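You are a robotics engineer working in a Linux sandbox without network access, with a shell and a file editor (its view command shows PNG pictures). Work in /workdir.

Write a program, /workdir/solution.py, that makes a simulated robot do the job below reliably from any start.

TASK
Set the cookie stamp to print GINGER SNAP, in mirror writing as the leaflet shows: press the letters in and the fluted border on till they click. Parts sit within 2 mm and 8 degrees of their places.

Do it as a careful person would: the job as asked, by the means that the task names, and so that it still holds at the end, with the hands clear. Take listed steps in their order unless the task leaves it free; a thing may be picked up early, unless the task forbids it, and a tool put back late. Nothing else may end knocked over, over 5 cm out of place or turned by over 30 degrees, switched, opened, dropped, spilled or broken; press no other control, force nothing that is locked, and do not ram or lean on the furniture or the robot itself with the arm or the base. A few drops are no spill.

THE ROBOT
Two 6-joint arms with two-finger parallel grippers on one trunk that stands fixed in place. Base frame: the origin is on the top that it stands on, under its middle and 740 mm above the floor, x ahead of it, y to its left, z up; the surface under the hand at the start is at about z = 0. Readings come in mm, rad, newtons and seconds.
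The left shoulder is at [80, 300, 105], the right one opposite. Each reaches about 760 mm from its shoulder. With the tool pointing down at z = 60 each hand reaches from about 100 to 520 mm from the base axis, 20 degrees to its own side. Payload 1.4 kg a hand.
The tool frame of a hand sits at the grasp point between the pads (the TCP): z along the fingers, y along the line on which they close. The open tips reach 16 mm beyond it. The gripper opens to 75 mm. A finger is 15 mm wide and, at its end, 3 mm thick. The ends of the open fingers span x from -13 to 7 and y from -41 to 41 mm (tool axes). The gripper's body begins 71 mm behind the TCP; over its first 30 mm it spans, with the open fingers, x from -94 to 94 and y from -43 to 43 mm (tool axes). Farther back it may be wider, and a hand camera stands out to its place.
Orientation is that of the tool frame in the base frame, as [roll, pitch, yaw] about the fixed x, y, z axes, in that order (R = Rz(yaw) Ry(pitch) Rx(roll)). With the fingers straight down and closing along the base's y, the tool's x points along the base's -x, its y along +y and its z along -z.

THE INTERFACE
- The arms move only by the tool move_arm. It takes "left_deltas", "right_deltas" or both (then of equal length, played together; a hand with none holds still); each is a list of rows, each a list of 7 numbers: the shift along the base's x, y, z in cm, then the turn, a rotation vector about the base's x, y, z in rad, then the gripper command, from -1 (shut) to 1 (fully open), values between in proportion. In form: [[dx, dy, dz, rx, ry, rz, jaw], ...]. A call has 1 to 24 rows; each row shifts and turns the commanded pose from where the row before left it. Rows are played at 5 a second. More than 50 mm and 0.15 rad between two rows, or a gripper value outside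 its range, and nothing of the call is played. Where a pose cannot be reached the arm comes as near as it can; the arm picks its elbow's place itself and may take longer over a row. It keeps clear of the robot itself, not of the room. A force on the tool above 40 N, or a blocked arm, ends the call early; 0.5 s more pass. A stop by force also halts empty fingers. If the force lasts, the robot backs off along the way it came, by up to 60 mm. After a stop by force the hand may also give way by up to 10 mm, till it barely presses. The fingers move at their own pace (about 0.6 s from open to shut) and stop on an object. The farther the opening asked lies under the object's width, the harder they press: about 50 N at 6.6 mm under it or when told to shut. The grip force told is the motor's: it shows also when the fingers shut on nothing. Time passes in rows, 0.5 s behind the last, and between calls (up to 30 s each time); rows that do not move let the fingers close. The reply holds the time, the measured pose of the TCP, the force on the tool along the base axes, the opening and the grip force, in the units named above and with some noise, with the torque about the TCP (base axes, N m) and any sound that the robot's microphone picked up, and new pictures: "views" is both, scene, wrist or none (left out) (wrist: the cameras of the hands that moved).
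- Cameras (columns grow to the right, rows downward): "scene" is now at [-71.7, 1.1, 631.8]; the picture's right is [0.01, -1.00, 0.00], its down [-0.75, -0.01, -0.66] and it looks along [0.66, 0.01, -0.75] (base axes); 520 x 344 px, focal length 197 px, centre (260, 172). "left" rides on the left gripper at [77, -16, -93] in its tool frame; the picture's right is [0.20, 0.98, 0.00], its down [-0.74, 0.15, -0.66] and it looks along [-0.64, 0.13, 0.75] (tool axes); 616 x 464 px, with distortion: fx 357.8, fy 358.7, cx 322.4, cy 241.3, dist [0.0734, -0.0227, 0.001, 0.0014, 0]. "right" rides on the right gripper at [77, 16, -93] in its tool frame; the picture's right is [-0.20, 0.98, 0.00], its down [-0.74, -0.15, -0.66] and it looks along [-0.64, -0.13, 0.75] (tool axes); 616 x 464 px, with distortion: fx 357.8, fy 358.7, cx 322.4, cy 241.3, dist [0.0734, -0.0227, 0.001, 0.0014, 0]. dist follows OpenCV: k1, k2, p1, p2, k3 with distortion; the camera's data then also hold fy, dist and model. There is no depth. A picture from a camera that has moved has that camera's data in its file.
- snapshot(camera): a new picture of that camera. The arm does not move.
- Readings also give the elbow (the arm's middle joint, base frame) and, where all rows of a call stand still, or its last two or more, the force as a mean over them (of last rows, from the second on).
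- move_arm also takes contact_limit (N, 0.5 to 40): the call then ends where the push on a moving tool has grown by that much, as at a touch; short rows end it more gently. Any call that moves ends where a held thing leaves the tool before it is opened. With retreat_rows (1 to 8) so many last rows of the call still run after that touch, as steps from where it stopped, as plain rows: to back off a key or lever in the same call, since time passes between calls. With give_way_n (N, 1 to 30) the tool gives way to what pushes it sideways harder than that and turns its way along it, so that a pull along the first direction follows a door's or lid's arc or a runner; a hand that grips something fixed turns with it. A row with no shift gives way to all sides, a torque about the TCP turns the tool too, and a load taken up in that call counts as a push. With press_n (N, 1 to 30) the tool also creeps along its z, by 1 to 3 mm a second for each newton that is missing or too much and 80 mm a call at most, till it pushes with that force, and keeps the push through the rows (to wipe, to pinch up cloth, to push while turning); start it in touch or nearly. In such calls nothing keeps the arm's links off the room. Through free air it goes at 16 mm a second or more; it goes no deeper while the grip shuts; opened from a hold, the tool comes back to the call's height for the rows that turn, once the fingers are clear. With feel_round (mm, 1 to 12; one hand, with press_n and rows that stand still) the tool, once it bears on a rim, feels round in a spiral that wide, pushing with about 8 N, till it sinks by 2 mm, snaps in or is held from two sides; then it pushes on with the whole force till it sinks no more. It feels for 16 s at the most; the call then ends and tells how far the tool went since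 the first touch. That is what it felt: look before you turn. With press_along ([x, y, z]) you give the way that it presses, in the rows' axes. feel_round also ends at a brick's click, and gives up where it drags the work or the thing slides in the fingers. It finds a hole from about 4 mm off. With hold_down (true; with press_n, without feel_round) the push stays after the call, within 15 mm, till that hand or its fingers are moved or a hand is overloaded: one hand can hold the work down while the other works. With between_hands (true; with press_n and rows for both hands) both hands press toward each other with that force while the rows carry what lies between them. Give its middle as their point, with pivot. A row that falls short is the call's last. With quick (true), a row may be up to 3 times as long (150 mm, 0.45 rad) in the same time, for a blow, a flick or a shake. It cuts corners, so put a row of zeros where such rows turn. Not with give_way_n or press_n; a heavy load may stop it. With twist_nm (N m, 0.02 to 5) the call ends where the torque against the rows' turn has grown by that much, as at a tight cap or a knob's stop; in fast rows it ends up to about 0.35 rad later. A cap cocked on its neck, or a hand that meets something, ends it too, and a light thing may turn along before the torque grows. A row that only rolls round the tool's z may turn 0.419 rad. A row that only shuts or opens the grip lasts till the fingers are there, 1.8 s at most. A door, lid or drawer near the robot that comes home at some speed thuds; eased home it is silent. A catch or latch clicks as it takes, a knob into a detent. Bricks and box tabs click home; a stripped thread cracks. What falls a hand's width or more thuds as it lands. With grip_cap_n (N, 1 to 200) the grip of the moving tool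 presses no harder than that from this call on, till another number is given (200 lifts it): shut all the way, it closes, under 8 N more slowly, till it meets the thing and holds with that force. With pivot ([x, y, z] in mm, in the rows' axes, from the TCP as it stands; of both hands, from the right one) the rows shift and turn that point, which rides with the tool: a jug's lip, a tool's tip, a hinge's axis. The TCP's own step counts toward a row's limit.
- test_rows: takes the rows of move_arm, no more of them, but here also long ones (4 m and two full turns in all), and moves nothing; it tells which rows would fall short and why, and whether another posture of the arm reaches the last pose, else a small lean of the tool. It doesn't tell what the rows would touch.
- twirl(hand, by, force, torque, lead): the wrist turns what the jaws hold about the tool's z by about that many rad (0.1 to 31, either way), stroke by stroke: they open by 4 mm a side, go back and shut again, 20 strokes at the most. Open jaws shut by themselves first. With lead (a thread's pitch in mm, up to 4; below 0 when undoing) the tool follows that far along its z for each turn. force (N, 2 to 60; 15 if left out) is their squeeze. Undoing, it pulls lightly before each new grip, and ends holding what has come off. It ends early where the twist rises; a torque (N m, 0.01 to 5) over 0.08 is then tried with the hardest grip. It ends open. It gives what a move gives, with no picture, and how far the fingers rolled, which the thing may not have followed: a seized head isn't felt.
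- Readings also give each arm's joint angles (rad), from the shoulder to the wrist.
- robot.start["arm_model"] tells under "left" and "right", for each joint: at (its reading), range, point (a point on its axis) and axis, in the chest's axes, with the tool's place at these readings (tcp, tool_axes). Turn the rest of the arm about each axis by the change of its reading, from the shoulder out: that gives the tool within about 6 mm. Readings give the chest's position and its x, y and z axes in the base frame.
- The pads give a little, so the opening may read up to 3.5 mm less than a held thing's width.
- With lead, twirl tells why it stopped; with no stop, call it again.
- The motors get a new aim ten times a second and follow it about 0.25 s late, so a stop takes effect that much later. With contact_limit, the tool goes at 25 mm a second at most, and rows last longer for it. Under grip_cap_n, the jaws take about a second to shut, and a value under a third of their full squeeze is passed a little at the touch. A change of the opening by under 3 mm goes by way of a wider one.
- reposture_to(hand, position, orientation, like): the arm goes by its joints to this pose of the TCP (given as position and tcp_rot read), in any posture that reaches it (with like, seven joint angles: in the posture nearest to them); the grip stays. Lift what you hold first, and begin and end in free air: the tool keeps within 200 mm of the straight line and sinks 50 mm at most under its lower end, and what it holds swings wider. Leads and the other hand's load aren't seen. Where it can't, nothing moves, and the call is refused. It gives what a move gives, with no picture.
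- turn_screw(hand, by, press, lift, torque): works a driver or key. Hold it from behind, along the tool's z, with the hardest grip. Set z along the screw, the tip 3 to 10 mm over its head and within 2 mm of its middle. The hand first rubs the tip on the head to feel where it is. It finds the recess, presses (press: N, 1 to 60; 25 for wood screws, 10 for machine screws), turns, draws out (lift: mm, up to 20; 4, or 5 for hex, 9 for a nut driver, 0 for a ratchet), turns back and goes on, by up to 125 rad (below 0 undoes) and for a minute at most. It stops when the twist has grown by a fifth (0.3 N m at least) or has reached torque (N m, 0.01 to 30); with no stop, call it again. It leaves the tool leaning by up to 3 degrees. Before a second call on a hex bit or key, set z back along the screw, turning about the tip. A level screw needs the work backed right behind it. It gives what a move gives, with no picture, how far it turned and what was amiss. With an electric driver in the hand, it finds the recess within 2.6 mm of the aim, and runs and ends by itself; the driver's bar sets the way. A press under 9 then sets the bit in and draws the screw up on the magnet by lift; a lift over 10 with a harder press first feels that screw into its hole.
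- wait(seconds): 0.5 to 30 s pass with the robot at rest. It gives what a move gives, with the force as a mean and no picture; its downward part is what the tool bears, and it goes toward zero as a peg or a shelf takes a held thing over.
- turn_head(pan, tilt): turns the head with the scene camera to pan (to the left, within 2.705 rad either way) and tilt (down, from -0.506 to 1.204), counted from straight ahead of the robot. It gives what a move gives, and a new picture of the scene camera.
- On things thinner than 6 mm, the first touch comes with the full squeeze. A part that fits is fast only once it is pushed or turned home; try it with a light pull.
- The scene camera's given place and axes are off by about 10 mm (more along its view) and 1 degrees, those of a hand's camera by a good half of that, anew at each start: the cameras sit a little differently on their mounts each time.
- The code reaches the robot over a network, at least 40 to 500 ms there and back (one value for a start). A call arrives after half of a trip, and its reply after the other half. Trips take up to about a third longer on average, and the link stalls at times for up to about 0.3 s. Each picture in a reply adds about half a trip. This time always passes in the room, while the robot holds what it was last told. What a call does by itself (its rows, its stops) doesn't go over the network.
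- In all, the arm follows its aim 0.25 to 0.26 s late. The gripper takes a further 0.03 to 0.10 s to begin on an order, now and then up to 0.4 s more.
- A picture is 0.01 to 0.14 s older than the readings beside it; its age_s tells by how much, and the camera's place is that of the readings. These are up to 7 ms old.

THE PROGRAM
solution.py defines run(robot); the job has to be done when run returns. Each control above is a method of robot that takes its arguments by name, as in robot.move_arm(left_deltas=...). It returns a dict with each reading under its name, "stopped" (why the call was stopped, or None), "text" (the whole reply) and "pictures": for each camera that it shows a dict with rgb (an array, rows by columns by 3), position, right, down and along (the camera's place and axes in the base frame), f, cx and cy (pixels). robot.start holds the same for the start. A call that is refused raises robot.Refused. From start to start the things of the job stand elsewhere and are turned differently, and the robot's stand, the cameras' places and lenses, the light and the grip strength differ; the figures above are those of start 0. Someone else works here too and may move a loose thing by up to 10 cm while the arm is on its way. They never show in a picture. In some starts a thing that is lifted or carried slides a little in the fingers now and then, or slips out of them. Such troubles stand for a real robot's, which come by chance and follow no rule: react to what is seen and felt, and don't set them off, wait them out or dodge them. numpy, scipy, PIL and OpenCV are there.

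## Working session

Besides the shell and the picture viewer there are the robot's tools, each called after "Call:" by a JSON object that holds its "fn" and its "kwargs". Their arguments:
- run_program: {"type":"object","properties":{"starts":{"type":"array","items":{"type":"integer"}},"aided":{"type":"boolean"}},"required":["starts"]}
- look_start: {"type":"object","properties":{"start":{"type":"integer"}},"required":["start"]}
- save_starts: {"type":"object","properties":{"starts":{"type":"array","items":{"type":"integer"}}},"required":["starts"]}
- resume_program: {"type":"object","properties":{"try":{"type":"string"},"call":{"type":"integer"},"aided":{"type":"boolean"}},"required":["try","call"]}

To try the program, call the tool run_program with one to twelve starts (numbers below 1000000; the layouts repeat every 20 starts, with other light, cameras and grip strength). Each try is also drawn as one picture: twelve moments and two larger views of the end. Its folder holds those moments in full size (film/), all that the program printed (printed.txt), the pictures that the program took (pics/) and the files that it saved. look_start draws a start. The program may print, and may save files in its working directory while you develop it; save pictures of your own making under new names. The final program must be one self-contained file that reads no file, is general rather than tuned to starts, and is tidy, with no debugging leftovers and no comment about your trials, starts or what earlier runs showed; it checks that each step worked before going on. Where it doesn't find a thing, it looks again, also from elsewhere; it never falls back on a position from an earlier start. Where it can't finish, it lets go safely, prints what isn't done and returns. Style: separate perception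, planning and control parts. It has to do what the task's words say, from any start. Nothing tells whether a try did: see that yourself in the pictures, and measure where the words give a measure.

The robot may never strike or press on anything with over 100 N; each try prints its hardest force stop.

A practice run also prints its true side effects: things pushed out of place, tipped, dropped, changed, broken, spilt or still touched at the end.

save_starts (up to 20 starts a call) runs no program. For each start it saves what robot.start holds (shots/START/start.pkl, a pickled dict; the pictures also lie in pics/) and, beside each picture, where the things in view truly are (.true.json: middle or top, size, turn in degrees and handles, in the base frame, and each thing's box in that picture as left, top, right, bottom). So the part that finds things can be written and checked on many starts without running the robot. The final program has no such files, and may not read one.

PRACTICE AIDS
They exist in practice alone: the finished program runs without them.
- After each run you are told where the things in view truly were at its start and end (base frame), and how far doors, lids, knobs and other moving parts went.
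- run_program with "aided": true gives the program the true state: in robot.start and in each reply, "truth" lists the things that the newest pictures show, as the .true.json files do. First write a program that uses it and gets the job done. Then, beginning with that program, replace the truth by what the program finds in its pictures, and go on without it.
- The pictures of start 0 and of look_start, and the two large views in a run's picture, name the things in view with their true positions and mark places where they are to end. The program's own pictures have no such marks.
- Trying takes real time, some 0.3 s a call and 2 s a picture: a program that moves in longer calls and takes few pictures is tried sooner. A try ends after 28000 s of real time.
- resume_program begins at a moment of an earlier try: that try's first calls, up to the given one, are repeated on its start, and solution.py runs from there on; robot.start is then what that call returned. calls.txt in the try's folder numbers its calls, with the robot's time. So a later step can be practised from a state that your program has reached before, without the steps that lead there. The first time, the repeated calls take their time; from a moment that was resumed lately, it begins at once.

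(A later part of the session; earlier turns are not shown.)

```bash
cd /workdir && ls && wc -l src/*.py && cat src/a_geometry.py src/b_models.py
```

```text
__pycache__
ba0.py
bo0.py
build.sh
cal0.py
dev_base.py
devwrap.py
e1.py
ed.py
em0.py
em1.py
exp_base.py
fing.py
fr.py
fr2.py
gl0.py
gl1.py
gl2.py
kin.py
lay.py
lf0.py
lib.py
old.py
pics
pp.sh
rl.py
rp.py
runs
sheet.py
shots
solution.py
src
src_v1
st0.py
start0
t1.py
t2.py
t3.py
t4.py
t5.py
t6.py
t7.py
t8.py
t9.py
tmp
tr.py
v0.py
v1.py
v2.py
v3.py
v4.py
v5.py
v6.py
vis0.py
zoom.py
  116 src/a_geometry.py
  205 src/b_models.py
  165 src/c_pictures.py
  241 src/d_finders.py
  233 src/e_world.py
  370 src/f_planning.py
  509 src/g_control.py
 1839 total
"""Sets a cookie stamp to print GINGER SNAP: presses in the ten letters, then the fluted border.

Parts: geometry, models of the things, perception, planning, control, and the job itself.
Lengths are in mm. A pose is a 4x4 matrix; a solid is a convex set of planes (n, d), n.p + d <= 0.
"""
from collections import namedtuple
from functools import cached_property, lru_cache, partial

import cv2
import numpy as np
from scipy.optimize import least_squares
from scipy.spatial import ConvexHull
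from scipy.spatial.transform import Rotation

cv2.setNumThreads(1)
inv, norm = np.linalg.inv, np.linalg.norm

# ======================================================================================
# Geometry
# ======================================================================================

X, Y, Z = np.eye(3)


def pose(place=(0, 0, 0), rotation=np.eye(3)):
    place, rotation = np.asarray(place, float), np.asarray(rotation, float)
    matrix = np.zeros(np.broadcast_shapes(place.shape[:-1], rotation.shape[:-2]) + (4, 4))
    matrix[..., :3, :3], matrix[..., :3, 3], matrix[..., 3, 3] = rotation, place, 1
    return matrix


def shift(x, y, z):
    return pose(np.stack(np.broadcast_arrays(x, y, z), -1))


def spin(axis, degrees):
    angle = np.radians(degrees)[..., None, None]
    cross = np.cross(np.eye(3), axis)
    return pose(rotation=np.eye(3) + np.sin(angle) * cross + (1 - np.cos(angle)) * cross @ cross)


def twist(vector):
    """The pose for a shift and a rotation vector."""
    return pose(vector[:3], cv2.Rodrigues(np.array(vector[3:6], float))[0])


def untwist(matrix):
    return np.concatenate([matrix[..., :3, 3], Rotation.from_matrix(matrix[..., :3, :3]).as_rotvec()], -1)


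def apply(matrix, points):
    moved = np.asarray(points, float) @ np.swapaxes(matrix[..., :3, :3], -1, -2)
    return moved + (matrix[:3, 3] if matrix.ndim == 2 else matrix[..., None, :3, 3])


def unit(vectors):
    return vectors / norm(vectors, axis=-1, keepdims=True)


def apart(a, b):
    """Distance and angle (degrees) between two poses."""
    step = untwist(inv(a) @ b)
    return norm(step[:3]), np.degrees(norm(step[3:]))


def lean(matrix):
    """Degrees between a pose's z axis and the vertical."""
    return np.degrees(np.arccos(np.clip(matrix[..., 2, 2], -1, 1)))


def heading(matrix):
    return np.degrees(np.arctan2(matrix[1, 0] - matrix[0, 1], matrix[0, 0] + matrix[1, 1]))


def levelled(matrix, height=None):
    return shift(*matrix[:2, 3], matrix[2, 3] if height is None else height) @ spin(Z, heading(matrix))


def grid(*axes):
    return np.stack(np.meshgrid(*axes, indexing='ij'), -1).reshape(-1, len(axes)).astype(float)


def steps(reach, step):
    return np.arange(-reach, reach + step / 2, step)


def nudges(reach, step, turn=0, turn_step=1):
    """Level shifts and turns on a grid."""
    x, y, degrees = grid(steps(reach, step), steps(reach, step), steps(turn, turn_step)).T
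    return shift(x, y, 0) @ spin(Z, degrees)


def box(low, high):
    return np.r_[np.c_[np.eye(3), np.negative(high)], np.c_[-np.eye(3), low]]


def hull(points):
    return np.unique(ConvexHull(points).equations.round(5), axis=0)


def placed(solid, matrix):
    return solid @ inv(matrix)


def gap(solid, points):
    """How far points lie outside a solid, at least."""
    return (points @ solid[:, :3].T + solid[:, 3]).max(-1)


def behind(solid, points, margin):
    """Which points a solid hides from the origin."""
    slope = points @ solid[:, :3].T
    crossing = (margin - solid[:, 3]) / np.where(slope == 0, 1e-9, slope)
    return np.where(slope < 0, crossing, 0).max(-1) < np.where(slope < 0, 1, np.minimum(crossing, 1)).min(-1)


# ======================================================================================
# Models of the things
# ======================================================================================
# An edge point is a row: place, direction along the edge, direction out of the shape, and the
# mix of red, green and blue that falls on the way out (none: any change of colour counts).

RED, BLUE, BRIGHT, DARK, ANY = np.array([[.6, -1, 0], [-1, 0, 1], [.33] * 3, [-.33] * 3, [0] * 3])


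def edge(start, end, outward, colour, step=2.5, trim=1.0):
    start, end = np.asarray(start, float), np.asarray(end, float)
    length = norm(end - start)
    count = max(1, round(length / step))
    along = (end - start) / length
    places = start + np.outer(trim + (length - 2 * trim) * (np.arange(count) + .5) / count, along)
    return np.c_[places, np.tile(np.r_[along, outward, colour], (count, 1))]


class Block:
    """The twelve edges of a box, each with the two faces that meet in it."""

    def __init__(self, low, high, colour, step):
        low, high = np.array(low, float), np.array(high, float)
        self.solid, self.corners = box(low, high), grid(*zip(low, high))
        rows, faces = [], []
        for i in range(6):
            for j in range(i + 1, 6):
                if i % 3 != j % 3:
                    pair = self.solid[[i, j]]
                    ends = self.corners[np.abs(self.corners @ pair[:, :3].T + pair[:, 3]).max(1) < 1e-6]
                    rows.append(edge(*ends, pair[:, :3].sum(0), colour, step))
                    faces += [(i, j)] * len(rows[-1])
        self.points, self.faces = np.vstack(rows), np.array(faces)

    def facing(self, eye):
        return self.solid @ np.r_[eye, 1] > 0

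    def edges(self, eye, creases=False):
        """The outline as seen from the eye and, if asked, the edges within it."""
        seen = self.facing(eye)[self.faces].sum(1)
        return self.points[seen >= 1 if creases else seen == 1]


# A letter's frame: origin under its middle, x along its 16 mm side, y to the top of the glyph.
BODY_HEIGHT, LETTER_HEIGHT, STROKE = 22.2, 26.0, 1.1
MIDDLE, SIGN = np.array([0, 0, 12.]), np.array([0, 0, 24.1])
BODY = Block((-8.05, -10.05, 1.6), (8.05, 10.05, BODY_HEIGHT - .2), ANY, 1.8)
LETTER = Block((-8, -10, 0), (8, 10, LETTER_HEIGHT), ANY, 8)
SIGN_SOLID = box((-6.2, -8.2, BODY_HEIGHT), (6.2, 8.2, LETTER_HEIGHT))
STROKES = {
    'A': [[(-5.1, -7.1), (0, 7.1), (5.1, -7.1)], [(-3.3, -2.6), (3.3, -2.6)]],
    'E': [[(-5.1, 7.1), (5.1, 7.1), (5.1, -7.1), (-5.1, -7.1)], [(5.1, .3), (-2.5, .3)]],
    'G': [[(-5, 5.1), (-2.5, 7.1), (2.5, 7.1), (5.1, 4.3), (5.1, -4.3), (2.5, -7.1), (-2.5, -7.1),
           (-5.1, -4.3), (-5.1, -.6), (-.6, -.6)]],
    'I': [[(-3.5, 7.1), (3.5, 7.1)], [(0, 7.1), (0, -7.1)], [(-3.5, -7.1), (3.5, -7.1)]],
    'N': [[(5.1, -7.1), (5.1, 7.1), (-5.1, -7.1), (-5.1, 7.1)]],
    'P': [[(5.1, -7.1), (5.1, 7.1), (-2.4, 7.1), (-5.1, 5), (-5.1, 1.1), (-2.4, -1.1), (5.1, -1.1)]],
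    'R': [[(5.1, -7.1), (5.1, 7.1), (-2.5, 7.1), (-5.1, 5.1), (-5.1, 1.6), (-2.5, -.4), (5.1, -.4)],
          [(0, -.4), (-5.1, -7.1)]],
    'S': [[(-5, 5.2), (-2.6, 7.1), (2.6, 7.1), (5.1, 5.1), (5.1, 2.2), (2.6, .4), (-2.6, -.4), (-5.1, -2.2),
           (-5.1, -5.1), (-2.6, -7.1), (2.6, -7.1), (5, -5.2)]],
}
SAME_UPSIDE_DOWN = 'INS'


def on_face(points):
    """Which points in the plane lie on the face that bears the sign."""
    return (np.abs(points) < (7.6, 9.6)).all(-1)


class Glyph:
    """The raised red sign on a letter, in mirror writing."""

    def __init__(self, lines):
        self.segments = np.array([pair for line in lines for pair in zip(line, line[1:])], float)
        rows = []
        for start, end in np.pad(self.segments, ((0, 0), (0, 0), (0, 1))):
            along = unit(end - start)
            side = np.cross(Z, along)
            for out in (side, -side):
                rows.append(edge(start + STROKE * out, end + STROKE * out, out, RED, 1.3, .2))
            for tip, out in ((start, -along), (end, along)):
                rows.append(np.r_[tip + STROKE * out, side, out, RED])
        rows = np.vstack(rows)
        self.outline = rows[self.distance(rows[:, :2] + .5 * rows[:, 6:8]) > .48]

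    def distance(self, points):
        """How far points in the plane lie outside the strokes."""
        start, run = self.segments[:, 0], self.segments[:, 1] - self.segments[:, 0]
        offset = points[..., None, :] - start
        part = np.clip((offset * run).sum(-1) / (run * run).sum(-1), 0, 1)
        return norm(offset - part[..., None] * run, axis=-1).min(-1) - STROKE

    def edges(self, eye):
        """The outline of the red as seen from the eye, and the edges of the body that it leaves free."""
        sight = eye[:2] / max(eye[2] - LETTER_HEIGHT, 1)
        red = self.outline.copy()
        red[:, 2] = np.where(red[:, 6:8] @ sight > 0, BODY_HEIGHT, LETTER_HEIGHT)
        red[~on_face(red[:, :2] + .5 * red[:, 6:8] + (BODY_HEIGHT - red[:, 2:3]) * sight), 9:] = ANY
        body = BODY.edges(eye)
        rows = np.r_[red, body]
        probe = np.r_[red[:, :2] + .7 * red[:, 6:8], body[:, :2]]
        rise = np.linspace(BODY_HEIGHT, LETTER_HEIGHT, 4) - rows[:, 2:3]
        room = self.distance(probe[:, None] + rise[..., None] * sight).min(1)
        return rows[room > np.repeat([.55, .8], [len(red), len(body)])]


GLYPHS = {name: Glyph(lines) for name, lines in STROKES.items()}

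# The border's frame: origin under its middle, y along its length.
BORDER_HEIGHT, HOLE_HALF, WALL_MIDDLE = 28.0, np.array([35.3, 66.2]), np.array([37.2, 68.2])
BORDER = Block((-39.4, -70.4, 1.2), (39.4, 70.4, 29.7), RED, 2.3)
HOLE = Block((*-HOLE_HALF, 4.6), (*HOLE_HALF, BORDER_HEIGHT), RED, 2.3)
WALLS = [box((-39, -70, 0), (-35.4, 70, 28)), box((35.4, -70, 0), (39, 70, 28)),
         box((-39, -70, 0), (39, -66.4, 28)), box((-39, 66.4, 0), (39, 70, 28))]


def rectangle(half, height, step):
    corners = np.c_[np.multiply(half, [(1, 1), (-1, 1), (-1, -1), (1, -1)]), [height] * 4]
    return np.vstack([np.linspace(a, b, round(norm(b - a) / step), endpoint=False)
                      for a, b in zip(corners, np.roll(corners, 1, 0))])


def border_edges(eye):
    """The border's outline and that of the opening through it."""
    rims = HOLE.points[HOLE.points[:, 5] == 0] * np.r_[[1] * 6, -1, -1, 0, 1, 1, 1]
    other = HOLE.corners[:2, 2].sum() - rims[:, 2:3]
    through = eye + (rims[:, :3] - eye) * (other - eye[2]) / (rims[:, 2:3] - eye[2])
    return np.r_[BORDER.edges(eye), rims[(np.abs(through[:, :2]) < HOLE_HALF - .5).all(1)]]


# The stamp's frame: origin on the middle of its blue plate, x toward the row of six sockets.
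STAMP_HEIGHT, SOCKET_DEPTH, SOCKET_HALF = 34.0, 10.0, np.array([10.4, 8.4])
PLATE = Block((-34.86, -65.91, -9.84), (34.86, 65.91, 0), BLUE, 3)
FOOT = box((-50, -80, -STAMP_HEIGHT), (50, 80, -10))
TEXT = 'GINGERSNAP'
SEATS = [shift(x, 20 * i - 10 * (count - 1), -SOCKET_DEPTH) @ spin(Z, -90)
         for x, count in ((19, 6), (-19, 4)) for i in range(count)]
BORDER_SEAT = shift(0, 0, -12)
UNDER_SIGN = box((-8, -10, 0), (8, 10, BODY_HEIGHT - 1.2))


def stamp_edges(eye, filled):
    """The plate's outline, the near rims of the empty sockets and the signs in the filled ones."""
    rows = [PLATE.edges(eye)]
    for socket, seat in enumerate(SEATS):
        if socket in filled:
            sign = GLYPHS[TEXT[socket]].edges(apply(inv(seat), eye))
            sign = sign[sign[:, 2] >= BODY_HEIGHT][::2]
            rows.append(np.c_[apply(seat, sign[:, :3]), sign[:, 3:6] @ seat[:3, :3].T,
                              sign[:, 6:9] @ seat[:3, :3].T, sign[:, 9:]])
            continue
        centre, half = seat[:3, 3] * [1, 1, 0], np.r_[SOCKET_HALF, 0]
        for out in (X, -X, Y, -Y):
            middle, run = centre + out * half, np.cross(Z, out) * half
            if (eye - middle) @ out > -3:
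                rows.append(edge(middle - run, middle + run, -out, BRIGHT, 3.2, 1.5))
    rows = np.vstack(rows)
    for socket in filled:
        rows = rows[~behind(placed(UNDER_SIGN, pose(-eye) @ SEATS[socket]), rows[:, :3] - eye, .8)]
    return rows


# The leaflet's frame: origin under the middle of its front edge, x to the back. It leans back.
LEAFLET_SOLID = hull([(x, y, z) for y in (-212, 212) for x, z in ((0, 0), (153, 267), (195, 0))])
LEAFLET_INK = np.array([[' .+#'.index(cell) for cell in row] for row in (
    '...... ..  .... ... ', '     +. ...... .. ..', '                    ', '.++.    +++.  ...   ',
    '.####+ .++++. .++++.', '+####+ .+++.. ..++. ', '..+++. .....   .... ', '                    ',
    '.    .        .. ...', ' ..    .#++.  ......', '.++++. +####+.#####+', '.+++++ #####+.#####+',
    '.++##. ..++#..#####+', '.....         ......', '....................')], float).ravel()
LEAFLET_CELLS = apply(spin(Y, 30), grid(np.arange(290, 0, -20), np.arange(190, -200, -20), [0])[:, ::-1])

# The hand, in the tool's frame. FINGER: corners of one finger, y counted from its inner face.
DOWN, TIP, JAW_OPEN = spin(Y, 180), 14.0, 75.0
FINGER = np.array([(6.42, 2.36, 15.04), (6.69, 7.19, -13.04), (7.01, 22.44, -50), (4.88, .03, 14.54),
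                   (-6.42, -.35, 12.34), (-37.34, 1.32, -22), (6, 0, -22), (6, 0, -14), (-75, 3, -64),
                   (9, 3, -66), (9, 34, -66)])
PALM = np.r_[grid([-94, -72, 72, 94], steps(43, 17.2), [-71]), grid([-40, 0, 40], [-43, 0, 43], [-71]),
             grid([-94, 0, 100], [-43, 43], [-105]), grid([-50, 50], [-45, 45], [-150, -210])]


def fingers(opening):
    return [(FINGER + Y * opening / 2) * [1, side, 1] for side in (1, -1)]


def finger_edges(opening):
    return np.vstack([edge(corners[a], corners[b], Y * side * out, DARK, 2.2, 1.5)
                      for corners, side in zip(fingers(opening), (1, -1))
                      for a, b, out in ((0, 1, 1), (1, 2, 1), (3, 4, -1), (4, 5, -1))])


@lru_cache
def hand_solids(opening):
    """What hides things from the hand's own camera."""
    pieces = [0, 1, 3, 4, 5, 6], [1, 2, 5, 7, 8, 9, 10]
    return [hull(corners[piece]) for corners in fingers(opening) for piece in pieces] + [
        box((-94, -45, -140), (10, 45, -62))]


def hand_points(opening):
    """Points on the hand that must keep clear of things."""
    return np.vstack([np.linspace(corners[a], corners[b], count) for corners in fingers(opening)
                      for a, b, count in ((0, 1, 4), (1, 2, 3), (4, 5, 5), (5, 8, 3), (3, 4, 2))] + [PALM])
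```

```bash
cd /workdir && cat src/e_world.py
```

```text
BORDER_NAME, TIPPED = 'border', '?'
CELLS = TABLE[4::8, 4::8].reshape(-1, 3)


def view_quality(rays):
    """How well a letter can be read along rays from the camera."""
    distance = norm(rays, axis=-1)
    return np.clip((430 - distance) / 130, 0, 1) * np.clip((-rays[..., 2] / distance - .4) / .25, 0, 1)


def ways_round(name):
    return spin(Z, [0, 180] if name == BORDER_NAME or name in SAME_UPSIDE_DOWN + TIPPED else [0])


class Part:
    """A loose letter or the border. A letter that does not stand upright has no name yet."""

    def __init__(self, name, matrix):
        self.name, self.pose, self.seen, self.evidence = name, matrix, None, 0

    @property
    def shape(self):
        return BORDER if self.name == BORDER_NAME else LETTER

    @property
    def edges(self):
        return {BORDER_NAME: border_edges, TIPPED: tipped_edges}.get(self.name) or GLYPHS[self.name].edges

    @property
    def middle(self):
        return apply(self.pose, MIDDLE)

    def solids(self):
        return [placed(solid, self.pose) for solid in (WALLS if self.name == BORDER_NAME else [LETTER.solid])]

    def update(self, matrix, picture):
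        """Takes a new sighting; a part that looks the same both ways keeps its way round."""
        self.pose = min(matrix @ ways_round(self.name), key=lambda turned: apart(turned, self.pose)[1])
        self.seen = picture

    def take(self, reading, weight, picture):
        """Counts a reading for or against the letter's name and turn."""
        agrees = reading.name == self.name and any(
            apart(turned, self.pose)[1] < 40 for turned in reading.fit.pose @ ways_round(self.name))
        self.evidence = min(self.evidence + (weight if agrees else -weight), 1.5)
        if agrees or self.evidence < 0:
            self.name, self.evidence = reading.name, abs(self.evidence)
            self.update(reading.fit.pose, picture)


class World:
    """What is known of the table, brought up to date by every picture."""

    def __init__(self, leaflet, stamp):
        self.leaflet, self.leaflet_doubt, self.stamp, self.stamp_seen = leaflet, 30, stamp, None
        self.parts, self.filled, self.framed, self.unclicked = [], set(), False, set()
        self.bare = np.zeros(TABLE.shape[:2], np.float32)
        self.interest = 1.0 * (CELLS[:, 0] > 70) * (np.hypot(CELLS[:, 0] - 60, np.abs(CELLS[:, 1]) - 300) < 580)

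    def named(self, name):
        return [part for part in self.parts if part.name == name]

    def letters(self):
        return [part for part in self.parts if part.name != BORDER_NAME]

    def leaflet_solid(self):
        return placed(LEAFLET_SOLID, self.leaflet)

    def stamp_solids(self):
        return [placed(solid, self.stamp) for solid in (FOOT, PLATE.solid)]

    def in_sockets(self, solid, but=None):
        return [placed(solid, self.stamp @ SEATS[socket]) for socket in self.filled - {but}]

    def walls(self):
        borders = [Part(BORDER_NAME, self.stamp @ BORDER_SEAT)] if self.framed else self.named(BORDER_NAME)
        return [solid for border in borders for solid in border.solids()]

    def solids(self, but=None):
        loose = [solid for part in self.parts if part is not but for solid in part.solids()]
        return [self.leaflet_solid(), *self.stamp_solids(), *self.in_sockets(LETTER.solid), *loose,
                *(self.walls() if self.framed else ())]

    def wonder_about(self, place, radius, weight):
        self.interest += weight * np.exp(-.5 * (norm(CELLS[:, :2] - place[:2], axis=1) / radius) ** 2)

    def forget(self, part):
        if part in self.parts:
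            self.parts.remove(part)
        self.wonder_about(part.middle, 70, 2)

    def loosen(self, place):
        """After a pop, what is seated near a place has to be pressed again."""
        local = apply(inv(self.stamp), place)
        self.unclicked |= {socket for socket in self.filled if norm((SEATS[socket][:3, 3] - local)[:2]) < 45}
        self.unclicked |= {BORDER_NAME} if self.framed else set()

    def observe(self, picture, held=None):
        self.observe_leaflet(picture)
        self.observe_stamp(picture)
        if not self.framed and not (held and held.name == BORDER_NAME):
            self.observe_border(picture)
        self.observe_table(picture)
        if len(self.filled) < len(TEXT):
            self.observe_letters(picture)

    def observe_leaflet(self, picture):
        found, match = find_leaflet(picture, self.leaflet, (30, 6, 4, 2), (4, 2, 1, 1))
        if match < .8:
            found, match = find_leaflet(picture, self.leaflet, (120, 15, 12, 6), (12, 4, 4, 2))
        if match > .85:
            self.leaflet, self.leaflet_doubt = found, 0

    def observe_stamp(self, picture):
        fit = find_stamp(picture, self.stamp, self.filled, [self.leaflet_solid(), *self.walls()])
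        in_place = (np.array(apart(fit.pose, self.stamp)) < (8, 3)).all()
        if fit.share > (.55 if in_place else .78) and fit.count > 85 and lean(fit.pose) < 5:
            self.stamp, self.stamp_seen = fit.pose, picture

    def observe_border(self, picture):
        known = next(iter(self.named(BORDER_NAME)), None)
        fixed = [self.leaflet_solid(), *self.stamp_solids(), *self.in_sockets(LETTER.solid)]
        fit = find_border(picture, known and known.pose, fixed)
        if fit.share > .68 and fit.count > (90 if known and apart(fit.pose, known.pose)[0] < 10 else 140):
            if not known:
                known = Part(BORDER_NAME, fit.pose)
                self.parts.append(known)
            known.update(fit.pose, picture)

    def observe_table(self, picture):
        """Marks where bare wood shows, and loses interest in what has been seen."""
        solids, signs = self.solids(), CELLS + SIGN
        near = np.clip((430 - norm(TABLE - picture.eye, axis=-1)) / 150, 0, 1)
        weight = .7 * near * picture.from_above(picture.open_to(0, solids), 0)
        self.bare += weight * ((picture.from_above(picture.warmth, 0) > .17) - self.bare)
        seen = .4 * picture.sees(signs) + .55 * picture.sees(signs, solids)
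        self.interest *= 1 - view_quality(signs - picture.eye) * seen

    def observe_letters(self, picture):
        """Reads every red spot, follows the known letters, and takes a closer look at what is left over."""
        walls = self.walls()
        solids = [*self.stamp_solids(), *self.in_sockets(LETTER.solid), *walls]
        free = (picture.open_to(LETTER_HEIGHT, [self.leaflet_solid()])
                * picture.open_to(0, walls + self.in_sockets(SIGN_SOLID), 3))
        spots = peaks(picture.from_above(picture.red * free, LETTER_HEIGHT), 20, .04) + Z * LETTER_HEIGHT
        near = spots[norm(spots - picture.eye, axis=1) < 420][:14]
        unread = [spot for spot in near if not self.read_spot(picture, spot, solids)]
        for part in self.letters():
            if part.seen is not picture and picture.distance(part.middle) < 300:
                self.follow(picture, part, free, spots, solids)
        for spot in unread:
            self.puzzle_over(picture, spot, free, solids)

    def levels_under(self, picture, spot):
        """The heights at which a letter with its red at a spot may stand."""
        over_stamp = apply(inv(self.stamp), picture.on_level(picture.pixels(spot), STAMP_HEIGHT + 18))
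        if (np.abs(over_stamp[:2]) > (60, 90)).any():
            return [2]
        return [2, STAMP_HEIGHT, STAMP_HEIGHT - 9] if self.stamp_seen is picture or not self.filled else []

    def read_spot(self, picture, spot, solids):
        readings = sorted((reading for level in self.levels_under(picture, spot)
                           for reading in read_letter(picture, picture.pixels(spot), level, solids)),
                          key=lambda reading: -reading.score)
        if not readings or not readings[0].sound:
            return False
        best, found = readings[0], Part(readings[0].name, readings[0].fit.pose)
        for socket, seat in enumerate(SEATS):
            if TEXT[socket] == best.name and any((np.array(apart(found.pose, way)) < (5, 10)).all()
                                                 for way in self.stamp @ seat @ ways_round(best.name)):
                self.unclicked |= {socket} - self.filled
                self.filled.add(socket)
                return True
        lead = best.score - max([other.score for other in readings if other.name != best.name], default=0)
        weight = .01 + min(lead / .12, 1) * max(view_quality(found.middle - picture.eye), .1)
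        part = next((part for part in self.letters() if norm(part.middle - found.middle) < 18), found)
        if part is found:
            self.parts.append(part)
        part.take(best, weight, picture)
        return True

    def follow(self, picture, part, free, spots, solids):
        """Finds a known letter again, or forgets it where its place is seen empty."""
        if not picture.sees(part.middle[None]).all():
            return
        if part.name == TIPPED:
            fit = fit_tipped(picture, free, part.pose, solids)
        else:
            reading = read_again(picture, part.name, part.pose, solids)
            fit = reading.fit if reading.score > 1 and reading.fit.share > .5 and reading.fit.count > 30 else None
        if fit:
            return part.update(fit.pose, picture)
        around = part.middle + grid([-14, 14], [-14, 14], [12])
        in_view = picture.sample(free, picture.pixels(around)).all() and picture.sees(around, self.solids(part)).all()
        if in_view and not (norm(spots - part.middle, axis=1) < 35).any():
            self.forget(part)

    def puzzle_over(self, picture, spot, free, solids):
        """Takes an unread red spot for a tipped letter, or for a place to look at again."""
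        if any(norm(part.middle - spot) < 38 for part in self.letters()) or not pale_beside(picture, spot):
            return
        levels = self.levels_under(picture, spot)[:2]
        if view_quality(spot - picture.eye) > .6 and picture.sees(spot + grid([-12, 12], [-12, 12], [0])).all():
            fits = [fit for level in levels if (fit := find_tipped(picture, free, picture.pixels(spot), level, solids))]
            if fits:
                self.parts.append(Part(TIPPED, max(fits, key=lambda fit: fit.merit).pose))
                self.parts[-1].seen = picture
                return
        self.wonder_about(spot, 15, 6 * bool(levels))

    def check_socket(self, picture, socket):
        """How high (mm) the right letter stands over its seat: inf where it is not there, None where it is unclear."""
        name, seat = TEXT[socket], self.stamp @ SEATS[socket]
        solids = [*self.in_sockets(UNDER_SIGN, socket), *self.stamp_solids(), *self.walls()]
        poses = seat @ shift(0, 0, np.arange(0, 11.))
        start = poses[picture.rate(GLYPHS[name].edges, seat, poses, solids, .7).argmax()]
        fit = picture.fit(GLYPHS[name].edges, start, (.3, .3, 3, 1, 1, 1.5), 1.5, solids)
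        reading, offset = Reading(name, fit, *likeness(picture, name, fit.pose, solids)), untwist(inv(seat) @ fit.pose)
        if self.stamp_seen is not picture or reading.in_view < .8:
            return None
        if reading.match > .7 and reading.score > 1 and norm(offset[:2]) < 2:
            return offset[2]
        return np.inf if reading.score < .8 else None

    def check_border(self, picture):
        """How high (mm) the border's highest corner stands over its seat, or None where that is unclear."""
        seat, solids = self.stamp @ BORDER_SEAT, [*self.stamp_solids(), *self.in_sockets(LETTER.solid)]
        fit = picture.fit(border_edges, seat, (.4, .4, 4, 3, 3, .4), 5, solids)
        if self.stamp_seen is not picture or fit.share < .6 or fit.count < 120:
            return None
        return (apply(inv(seat) @ fit.pose, BORDER.corners) - BORDER.corners)[:, 2].max()
```

```bash
cd /workdir && cat src/f_planning.py
```

```text
# ======================================================================================
# Planning
# ======================================================================================

JOINTS = [0, 1, 3, 4, 5, 6]


class Trouble(Exception):
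    """A step did not work; the job looks again and plans anew."""


def from_segment(points, start, end):
    run = end - start
    part = np.clip(((points - start) * run).sum(-1) / (run * run).sum(-1), 0, 1)
    return norm(points - start - part[..., None] * run, axis=-1)


class ArmModel:
    """An arm's kinematics, with the errors of its readings and its camera's place on the hand."""

    def __init__(self, start, side):
        model, chest = start['arm_model'][side], np.array(start['chest position'])
        self.side, self.at, self.range = side, np.array(model['at'])[JOINTS], np.array(model['range'])[JOINTS]
        self.point, self.axis = np.array(model['point'])[JOINTS] + chest, unit(np.array(model['axis'])[JOINTS])
        self.home = pose(model['tcp'] + chest, Rotation.from_matrix(np.transpose(model['tool_axes'])).as_matrix())
        self.offsets, self.stand = np.zeros(6), np.eye(4)
        point, axis = self.point, self.axis
        wrist = point[4] + axis[4] * np.linalg.lstsq(np.c_[axis[4], -axis[5]], point[5] - point[4], rcond=None)[0][0]
        links = np.diff([*point[:4], wrist], axis=0)
        links -= np.outer(links @ axis[1], axis[1])
        self.wrist, self.shoulder, self.links = apply(inv(self.home), wrist), norm(links[0, :2]), norm(links[1:], axis=1)
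        self.sign = np.sign(np.diag(self.angles(self.forward(self.at + .01 * np.eye(6))) - self.angles(self.home)))
        self.zero = self.at - self.sign * self.angles(self.home)
        self.mount = self.given_mount = inv(read_pose(start, side)) @ camera_pose(start['pictures'][side])

    def chain(self, joints, count):
        matrix = np.eye(4)
        for i in range(count):
            turn = spin(self.axis[i], np.degrees(joints[..., i] - self.at[i]))
            turn[..., :3, 3] = self.point[i] - turn[..., :3, :3] @ self.point[i]
            matrix = matrix @ turn
        return matrix

    def forward(self, joints):
        """The tool's pose as the robot reads it."""
        return self.chain(joints, 6) @ self.home

    def angles(self, tools):
        """The arm's angles in closed form: a turning plane with three links, then two turns of the wrist."""
        x, y, z = np.moveaxis(tools[..., :3, 3] + tools[..., :3, :3] @ self.wrist - [*self.point[0, :2], self.point[1, 2]], -1, 0)
        azimuth = np.arctan2(y, x)
        local = spin(Z, -np.degrees(azimuth)) @ tools
        pitch, aside = np.arctan2(local[..., 0, 2], -local[..., 2, 2]), np.arcsin(np.clip(local[..., 1, 2], -1, 1))
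        ahead = local[..., 0, :3] * np.cos(pitch)[..., None] + local[..., 2, :3] * np.sin(pitch)[..., None]
        upper, lower, hand = self.links
        out, up = np.hypot(x, y) - self.shoulder - hand * np.sin(pitch), z + hand * np.cos(pitch)
        bend = np.arccos(np.clip((out ** 2 + up ** 2 - upper ** 2 - lower ** 2) / (2 * upper * lower), -1, 1))
        rise = np.arctan2(up, out) + np.arctan2(lower * np.sin(bend), upper + lower * np.cos(bend))
        return np.stack([azimuth, rise, bend, pitch - rise + bend, aside, np.arctan2(ahead[..., 1], -ahead[..., 0])], -1)

    def inverse(self, tools):
        return self.zero + self.sign * self.angles(tools)

    def tool(self, joints):
        """The tool's true pose."""
        return self.stand @ self.forward(joints + self.offsets)

    def joints(self, tools):
        return self.inverse(inv(self.stand) @ tools) - self.offsets

    def margin(self, joints):
        """How far (rad) the joints are from their limits and the elbow from being straight."""
        room = np.minimum(joints - self.range[:, 0], self.range[:, 1] - joints).min(-1)
        return np.minimum(room, (joints[..., 2] - self.zero[2] - max(-self.offsets[2], 0)) * .5 - .12)

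    def within_reach(self, tool):
        """The joints for a pose in free air; at the end of the arm's reach the fingers point outward a little."""
        tip = apply(tool, TIP * Z)
        axis = unit(np.cross(tip - self.point[0], Z))
        joints = self.joints(pose(tip) @ spin(axis, np.arange(0, 20.)) @ pose(-tip) @ tool)
        return joints[(np.minimum(self.margin(joints), .04) - 1e-3 * np.arange(20)).argmax()]

    def self_gap(self, joints):
        """How far (mm) the hand is from where the robot stops it for its own body's sake."""
        points = apply(self.forward(joints), np.r_[grid([-94, 0], [-45, 45], [-71, -100]), [(0, 0, 15), (90, 0, -90), (70, 0, -120)]])
        shoulder, elbow = apply(self.chain(joints, 1), self.point[1:2]), apply(self.chain(joints, 2), self.point[2:3])
        upper_arm = from_segment(points, shoulder, elbow) - np.repeat([92, 80], [8, 3])
        column = from_segment(points, self.point[0] * [1, 1, 0], self.point[0] * [1, 1, 0] + 110 * Z) - 80
        pole = norm(points[..., :2] + [30, 0], axis=-1) - 125
        return np.min([upper_arm, column, pole], (0, -1))

    def calibrate(self, joints, stamps, guess):
        """Fits the readings' errors to poses of the stamp in the camera's frame. Returns the stamp and each miss."""
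        def misses(values):
            self.offsets, self.stand = values[:6], twist(values[6:12])
            stamp = levelled(guess, STAMP_HEIGHT) @ shift(*values[12:14], 0) @ spin(Z, values[14])
            return stamp, untwist(inv(stamp) @ self.tool(joints) @ self.mount @ stamps) / np.repeat([1, .007], 3)

        spread = np.repeat([.05, 5, .01, 200], [6, 3, 3, 3])
        best = least_squares(lambda v: np.r_[misses(v)[1].ravel(), v / spread], np.zeros(15), x_scale=spread, loss='soft_l1')
        stamp, errors = misses(best.x)
        return stamp, norm(errors, axis=1)


def read_pose(reading, side):
    return pose(reading[side + '_position'], Rotation.from_euler('xyz', reading[side + '_tcp_rot']).as_matrix())


def raised(matrix, height):
    return shift(0, 0, height) @ matrix


def clearance(tools, points, solids, floor=0.):
    """How far points on the tool stay from solids and over a floor, for each pose (up to 40 mm)."""
    gaps = np.empty(len(tools))
    for first in range(0, len(tools), 500):
        places = apply(tools[first:first + 500], points).astype(np.float32)
        least, middle = np.minimum(places[..., 2].min(1) - floor, 40), places.mean(1)
        radius = norm(points - points.mean(0), axis=1).max()
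        for solid in solids:
            near = gap(solid, middle) < radius + 40
            least[near] = np.minimum(least[near], gap(solid.astype(np.float32), places[near]).min(1))
        gaps[first:first + 500] = least
    return gaps


def opening_for(part):
    return 18.0 if part.name == BORDER_NAME else 34.0


def grips_for(name):
    """The poses of the tool, in a part's frame, in which it may be gripped."""
    if name == BORDER_NAME:
        x, side, turn, tilt = grid([-10, 10], [-1, 1], [0, 180], steps(20, 10)).T
        tips = shift(x, side * WALL_MIDDLE[1], BORDER_HEIGHT - 11) @ spin(Z, turn)
    elif name == TIPPED:
        turn, tilt = grid([0, 90, 180, 270], np.arange(-180, 180, 6)).T
        return pose(MIDDLE) @ spin(Z, turn) @ spin(Y, -tilt) @ DOWN @ shift(0, 0, -TIP - 1)
    else:
        turn, tilt = grid([0, 90, 180, 270], steps(35, 5)).T
        tips = spin(Z, turn) @ shift(tilt / 6 - 1.5, 0, 15 + .08 * np.abs(tilt))
    return tips @ spin(Y, -tilt) @ DOWN @ shift(0, 0, -TIP)


def squared(grip, planned):
    """A grip as it is once the fingers have shut and turned the part to face them."""
    axis = planned[:3, 1]
    result = pose(grip[:3, 3], twist(np.r_[0, 0, 0, np.cross(grip[:3, 1], axis)])[:3, :3] @ grip[:3, :3])
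    return pose(axis * (axis @ apply(planned, TIP * Z) - axis @ apply(result, TIP * Z))) @ result


def tool_tilt(tools):
    """Degrees between the fingers and straight down."""
    return 180 - lean(tools)


Pick = namedtuple('Pick', 'cost arm part grip')
Put = namedtuple('Put', 'cost pose seat')


class Planner:
    """Chooses views, grips, places to put things and ways between them."""

    FLOOR, STOPOVER, HOPELESS = 32., 8., 100.

    def __init__(self, world, arms):
        self.world, self.arms, self.failures = world, arms, []

    def obstacles(self, arm, but=None):
        side = np.sign(arm.point[0, 1])
        low, high = sorted([-side * 245, -side * 560])
        leaflet = self.world.leaflet_solid() - [0, 0, 0, self.world.leaflet_doubt]
        return [leaflet, *self.world.solids(but)[1:], box((-50, low, 0), (330, high, 500))]

    def effort(self, arm, tools, opening, solids):
        """The cost of working at tool poses: near limits, near things, or where it went wrong before."""
        flat = tools.reshape(-1, 4, 4)
        cost, joints = np.full(len(flat), np.inf), arm.joints(flat)
        margin = np.minimum(arm.margin(joints), arm.margin(arm.joints(raised(flat, 22))) + .02)
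        able = (margin > .02) & (tool_tilt(flat) < 42)
        own, room = arm.self_gap(joints[able]), clearance(flat[able], hand_points(opening), solids)
        cost[able] = (16 * np.maximum(.22 - margin[able], 0) + .2 * np.maximum(12 - own, 0) + .4 * np.maximum(7 - room, 0)
                      + 3 * np.maximum(2 - room, 0) + np.where((own < -38) | (room < -2), np.inf, 0)
                      + (tool_tilt(flat[able]) / 22) ** 2)
        for other, tool in self.failures:
            if other is arm:
                cost += 3 * (norm(flat[:, :3, 3] - tool[:3, 3], axis=1) < 25) * (norm(flat[:, :3, :3] - tool[:3, :3], axis=(1, 2)) < .3)
        return cost.reshape(tools.shape[:-2])

    def seating(self, arm, part, grips, seats):
        """For each grip, the cost of setting the part into the best of its seats, and which that is."""
        if not len(seats):
            return np.full(len(grips), np.inf), np.zeros(len(grips), int)
        tools = (levelled(self.world.stamp, STAMP_HEIGHT) @ seats)[:, None] @ grips
        cost = self.effort(arm, tools, opening_for(part), self.obstacles(arm, part))
        outward = np.degrees(np.arcsin(-grips[:, 2, 0]))
        usable = (np.abs(grips[:, 1, 1]) > .97) & (tool_tilt(grips) < 38)
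        if part.name != BORDER_NAME:
            usable &= apply(grips, FINGER[[0, 4]])[..., 2].min(1) > SOCKET_DEPTH + .5
        return np.where(usable, cost.min(0) + .12 * np.maximum(8 - outward, 0), np.inf), cost.argmin(0)

    def rests(self, part):
        """Level poses on bare table, clear of everything else."""
        half = part.shape.corners[-1, :2] + (4 if part.name == BORDER_NAME else 10)
        outline = np.vstack([rectangle(half * size, 8, 7) for size in (.6, 1)])
        x, y, turn = grid(np.arange(130, 490, 20), steps(340, 20), np.arange(0, 360, 30)).T
        rests = shift(x, y, 0) @ spin(Z, turn)
        cells = np.round((apply(rests, outline)[..., :2] - TABLE[0, 0, :2]) / CELL).astype(int)
        bare = cv2.erode(self.world.bare, np.ones((5, 5)))[cells[..., 0], cells[..., 1]].min(1)
        room = clearance(rests, outline, self.world.solids(part), -40)
        fitness = np.minimum(room, 25) - 60 * np.maximum(.5 - bare, 0) - np.abs(y) / 60
        spots = []
        while len(spots) < 20 and fitness.max() > -10:
            here = norm(rests[:, :2, 3] - rests[fitness.argmax(), :2, 3], axis=1)
            spots.append(np.flatnonzero((here < 1) & (fitness > fitness.max() - 10)))
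            fitness[here < 45] = -np.inf
        spots = np.concatenate(spots or [np.zeros(0, int)])
        return rests[spots], .15 * np.maximum(20 - room[spots], 0) + 12 * np.maximum(.5 - bare[spots], 0)

    def onward(self, part, rests, seats):
        """The cost of the next step from poses on the table: to seat the part or, lying, to right it."""
        cost, upright = np.full(len(rests), self.HOPELESS), lean(rests[0]) < 1
        grips = grips_for(('I' if part.name == TIPPED else part.name) if upright else TIPPED)
        for arm in self.arms:
            if upright and len(seats):
                later = self.seating(arm, part, grips, seats)[0]
            else:
                later = np.where(tool_tilt(grips) < (1 if upright else 56), 0, np.inf)
            later[tool_tilt(rests[0] @ grips) > 38] = np.inf
            for index in np.argsort(later)[:min(6, np.isfinite(later).sum())]:
                now = self.effort(arm, rests @ grips[index], opening_for(part), self.obstacles(arm, part))
                cost = np.minimum(cost, now + later[index])
        return cost + (0 if upright else self.STOPOVER)

    def stopovers(self, part, seats):
        """A function that gives the best way to put the part on the table from a grip."""
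        rests, crowding = self.rests(part)
        faces = [np.eye(4)] + [spin(axis, turn) for axis in (X, Y) for turn in (90, -90) if part.name != BORDER_NAME]

        def grounded(turned):
            return raised(turned, -apply(turned, part.shape.corners)[:, 2].min()) if lean(turned) > 1 else turned

        @lru_cache
        def onward(face):
            return self.onward(part, rests @ grounded(faces[face]), seats)

        def best(arm, grip):
            puts = [Put(np.inf, None, None)]
            for index, face in enumerate(faces if len(rests) else ()):
                tool = face @ grip
                excess = max(tool_tilt(tool) - 33, 0)
                if excess < 23 and abs(tool[2, 1]) < .3:
                    poses = rests @ grounded(spin(unit(np.cross(Z, tool[:3, 2]) + 1e-9), excess) @ face)
                    cost = self.effort(arm, poses @ grip, opening_for(part), self.obstacles(arm, part))
                    cost += onward(index) + crowding + self.STOPOVER + (excess / 12) ** 2
                    puts.append(Put(cost.min(), poses[cost.argmin()], None))
            return min(puts, key=lambda put: put.cost)

        return best

    def choose_pick(self, part, seats):
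        """The arm and the grip with which a part gets to its seat most easily."""
        grips, options = grips_for(part.name), []
        for arm in self.arms:
            cost = self.effort(arm, part.pose @ grips, opening_for(part), self.obstacles(arm, part))
            cost[np.abs((part.pose @ grips)[:, 2, 1]) > .5] = np.inf
            seating = self.seating(arm, part, grips, seats)[0]
            options += [(cost[i], seating[i], arm, grips[i]) for i in np.flatnonzero(np.isfinite(cost))]
        picks = [Pick(cost + seating, arm, part, grip) for cost, seating, arm, grip in options]
        best, stopover = min(picks, key=lambda pick: pick.cost, default=Pick(np.inf, None, part, None)), None
        for cost, _, arm, grip in sorted(options, key=lambda option: option[0]):
            if cost + self.STOPOVER < best.cost:
                stopover = stopover or self.stopovers(part, seats)
                best = min(best, Pick(cost + stopover(arm, grip).cost, arm, part, grip), key=lambda pick: pick.cost)
        return best

    def choose_put(self, arm, part, grip, seats):
        """Where a held part goes: into a seat if it can, else onto the table for a new grip."""
        (cost,), (index,) = self.seating(arm, part, grip[None], seats)
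        puts = [Put(cost - 3, None, seats[index])] if np.isfinite(cost) else []
        if cost > self.STOPOVER:
            puts.append(self.stopovers(part, seats)(arm, grip))
        return min(puts, key=lambda put: put.cost)

    def choose_press(self, target):
        """The arm and the tool's pose, in a target's frame, to press on its origin with shut fingers."""
        turn, tilt = grid(np.arange(0, 360, 90), steps(20, 10)).T
        poses = spin(Z, turn) @ spin(Y, -tilt) @ DOWN @ shift(0, 0, -TIP)
        costs = np.array([self.effort(arm, raised(target @ poses, 10), 0, self.obstacles(arm)) for arm in self.arms])
        costs += turn % 180 / 45
        if not np.isfinite(costs.min()):
            raise Trouble('the place to press is out of reach')
        arm, index = np.unravel_index(costs.argmin(), costs.shape)
        return self.arms[arm], poses[index]

    def safety(self, arm, joints, points):
        """How much room (mm) the hand has in postures that it passes through."""
        room = clearance(arm.tool(joints), points, self.obstacles(arm), self.FLOOR)
        return np.min([room, arm.self_gap(joints) + 15, 400 * arm.margin(joints) + 15], 0)

    def choose_view(self, views, gains, now, points, room):
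        """The safe view with the most gain for the way there, and that gain."""
        gains = gains * .4 ** views.uses / (1 + .4 * np.abs(views.joints - now).max(1))
        gains *= np.clip(self.safety(views.arm, views.joints, points) - room, 0, 1)
        return gains.argmax(), gains.max()

    def route(self, arm, start, goal, points):
        """Postures that lead to a goal with room all the way, if need be over higher and nearer ones."""
        def eased(joints, up, back):
            tool = arm.tool(joints)
            return arm.joints(pose(up * Z - back * unit((tool[:3, 3] - arm.point[0]) * [1, 1, 0])) @ tool)

        ways = [[goal]]
        for up, back in ((30, 0), (30, 50), (0, -50), (70, 0), (70, 70), (70, -70), (30, 120), (120, 140), (130, -60)):
            first, last = eased(start, up, back), eased(goal, up, back)
            ways += [[eased((start + goal) / 2, up, back), goal], [first, goal], [last, goal], [first, last, goal]]
        ends = np.minimum(self.safety(arm, np.array([start, goal]), points) - 1, 18)
        best, most = None, -6
        for way in ways:
            path = np.vstack([np.linspace(a, b, 3 + int(np.abs(b - a).max() / .04)) for a, b in zip([start] + way, way)])
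            places = arm.tool(path)[:, :3, 3]
            needed = np.min([end + .1 * norm(places - place, axis=1) for end, place in zip(ends, places[[0, -1]])], 0)
            spare = (self.safety(arm, path, points) - np.minimum(needed, 18)).min()
            if spare >= 0:
                return way
            if spare > most:
                best, most = way, spare
        if best is None:
            raise Trouble('no free way')
        return best


class Views:
    """Postures from which a hand's camera looks down on the table."""

    def __init__(self, arm, shot):
        self.arm, self.lens = arm, Picture(shot, arm.mount, hand_solids(JAW_OPEN))
        rows, columns = self.lens.valid.shape
        flat = (grid(range(rows), range(columns))[:, ::-1] - self.lens.centre) / self.lens.focal
        seen = self.lens.sees(apply(arm.mount, 300 * np.c_[flat, np.ones(len(flat))])).reshape(rows, columns)
        self.mask = cv2.erode(seen.astype(np.float32), np.ones((31, 31)))
        azimuth, radius, height, turn, tilt, aside = np.random.default_rng(0).uniform(
            (-110, 130, 80, -115, -45, -25), (110, 540, 210, 115, 20, 25), (9000, 6)).T
        tools = (shift(*arm.point[0, :2], 0) @ spin(Z, azimuth) @ shift(radius, 0, height)
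                 @ spin(Z, turn) @ spin(Y, -tilt) @ spin(X, aside) @ DOWN)
        joints = arm.joints(tools)
        self.joints = joints[(arm.margin(joints) > .12) & (arm.self_gap(joints) > 20) & (tools[:, 0, 3] > 60)]
        self.uses = np.zeros(len(self.joints))

    def showing(self, points):
        """For each posture and point, whether the point is in the picture."""
        return self.lens.sample(self.mask, self.lens.pixels(apply(inv(self.arm.tool(self.joints)), points)))

    def quality(self, points):
        """For each posture and point, how well the camera sees it, and from how far."""
        rays = points - (self.arm.tool(self.joints) @ self.arm.mount)[:, None, :3, 3]
        return view_quality(rays) * self.showing(points), norm(rays, axis=-1)

    def of_whole(self, points):
        """For each posture, how good a close view of all of some points it gives."""
        quality, distance = self.quality(points)
        return quality.mean(1) ** 3 * np.clip(1.6 - distance.mean(1) / 300, 0, 1)

    def of_cells(self, interest):
        """For each posture, how much of what is of interest on the table it shows."""
        near = norm(CELLS - self.arm.point[0], axis=1) < 680
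        cells = np.argsort(-interest * near)[:1200]
        return sum(self.quality(CELLS[some] + SIGN)[0] @ interest[some] for some in np.array_split(cells, 8))
```

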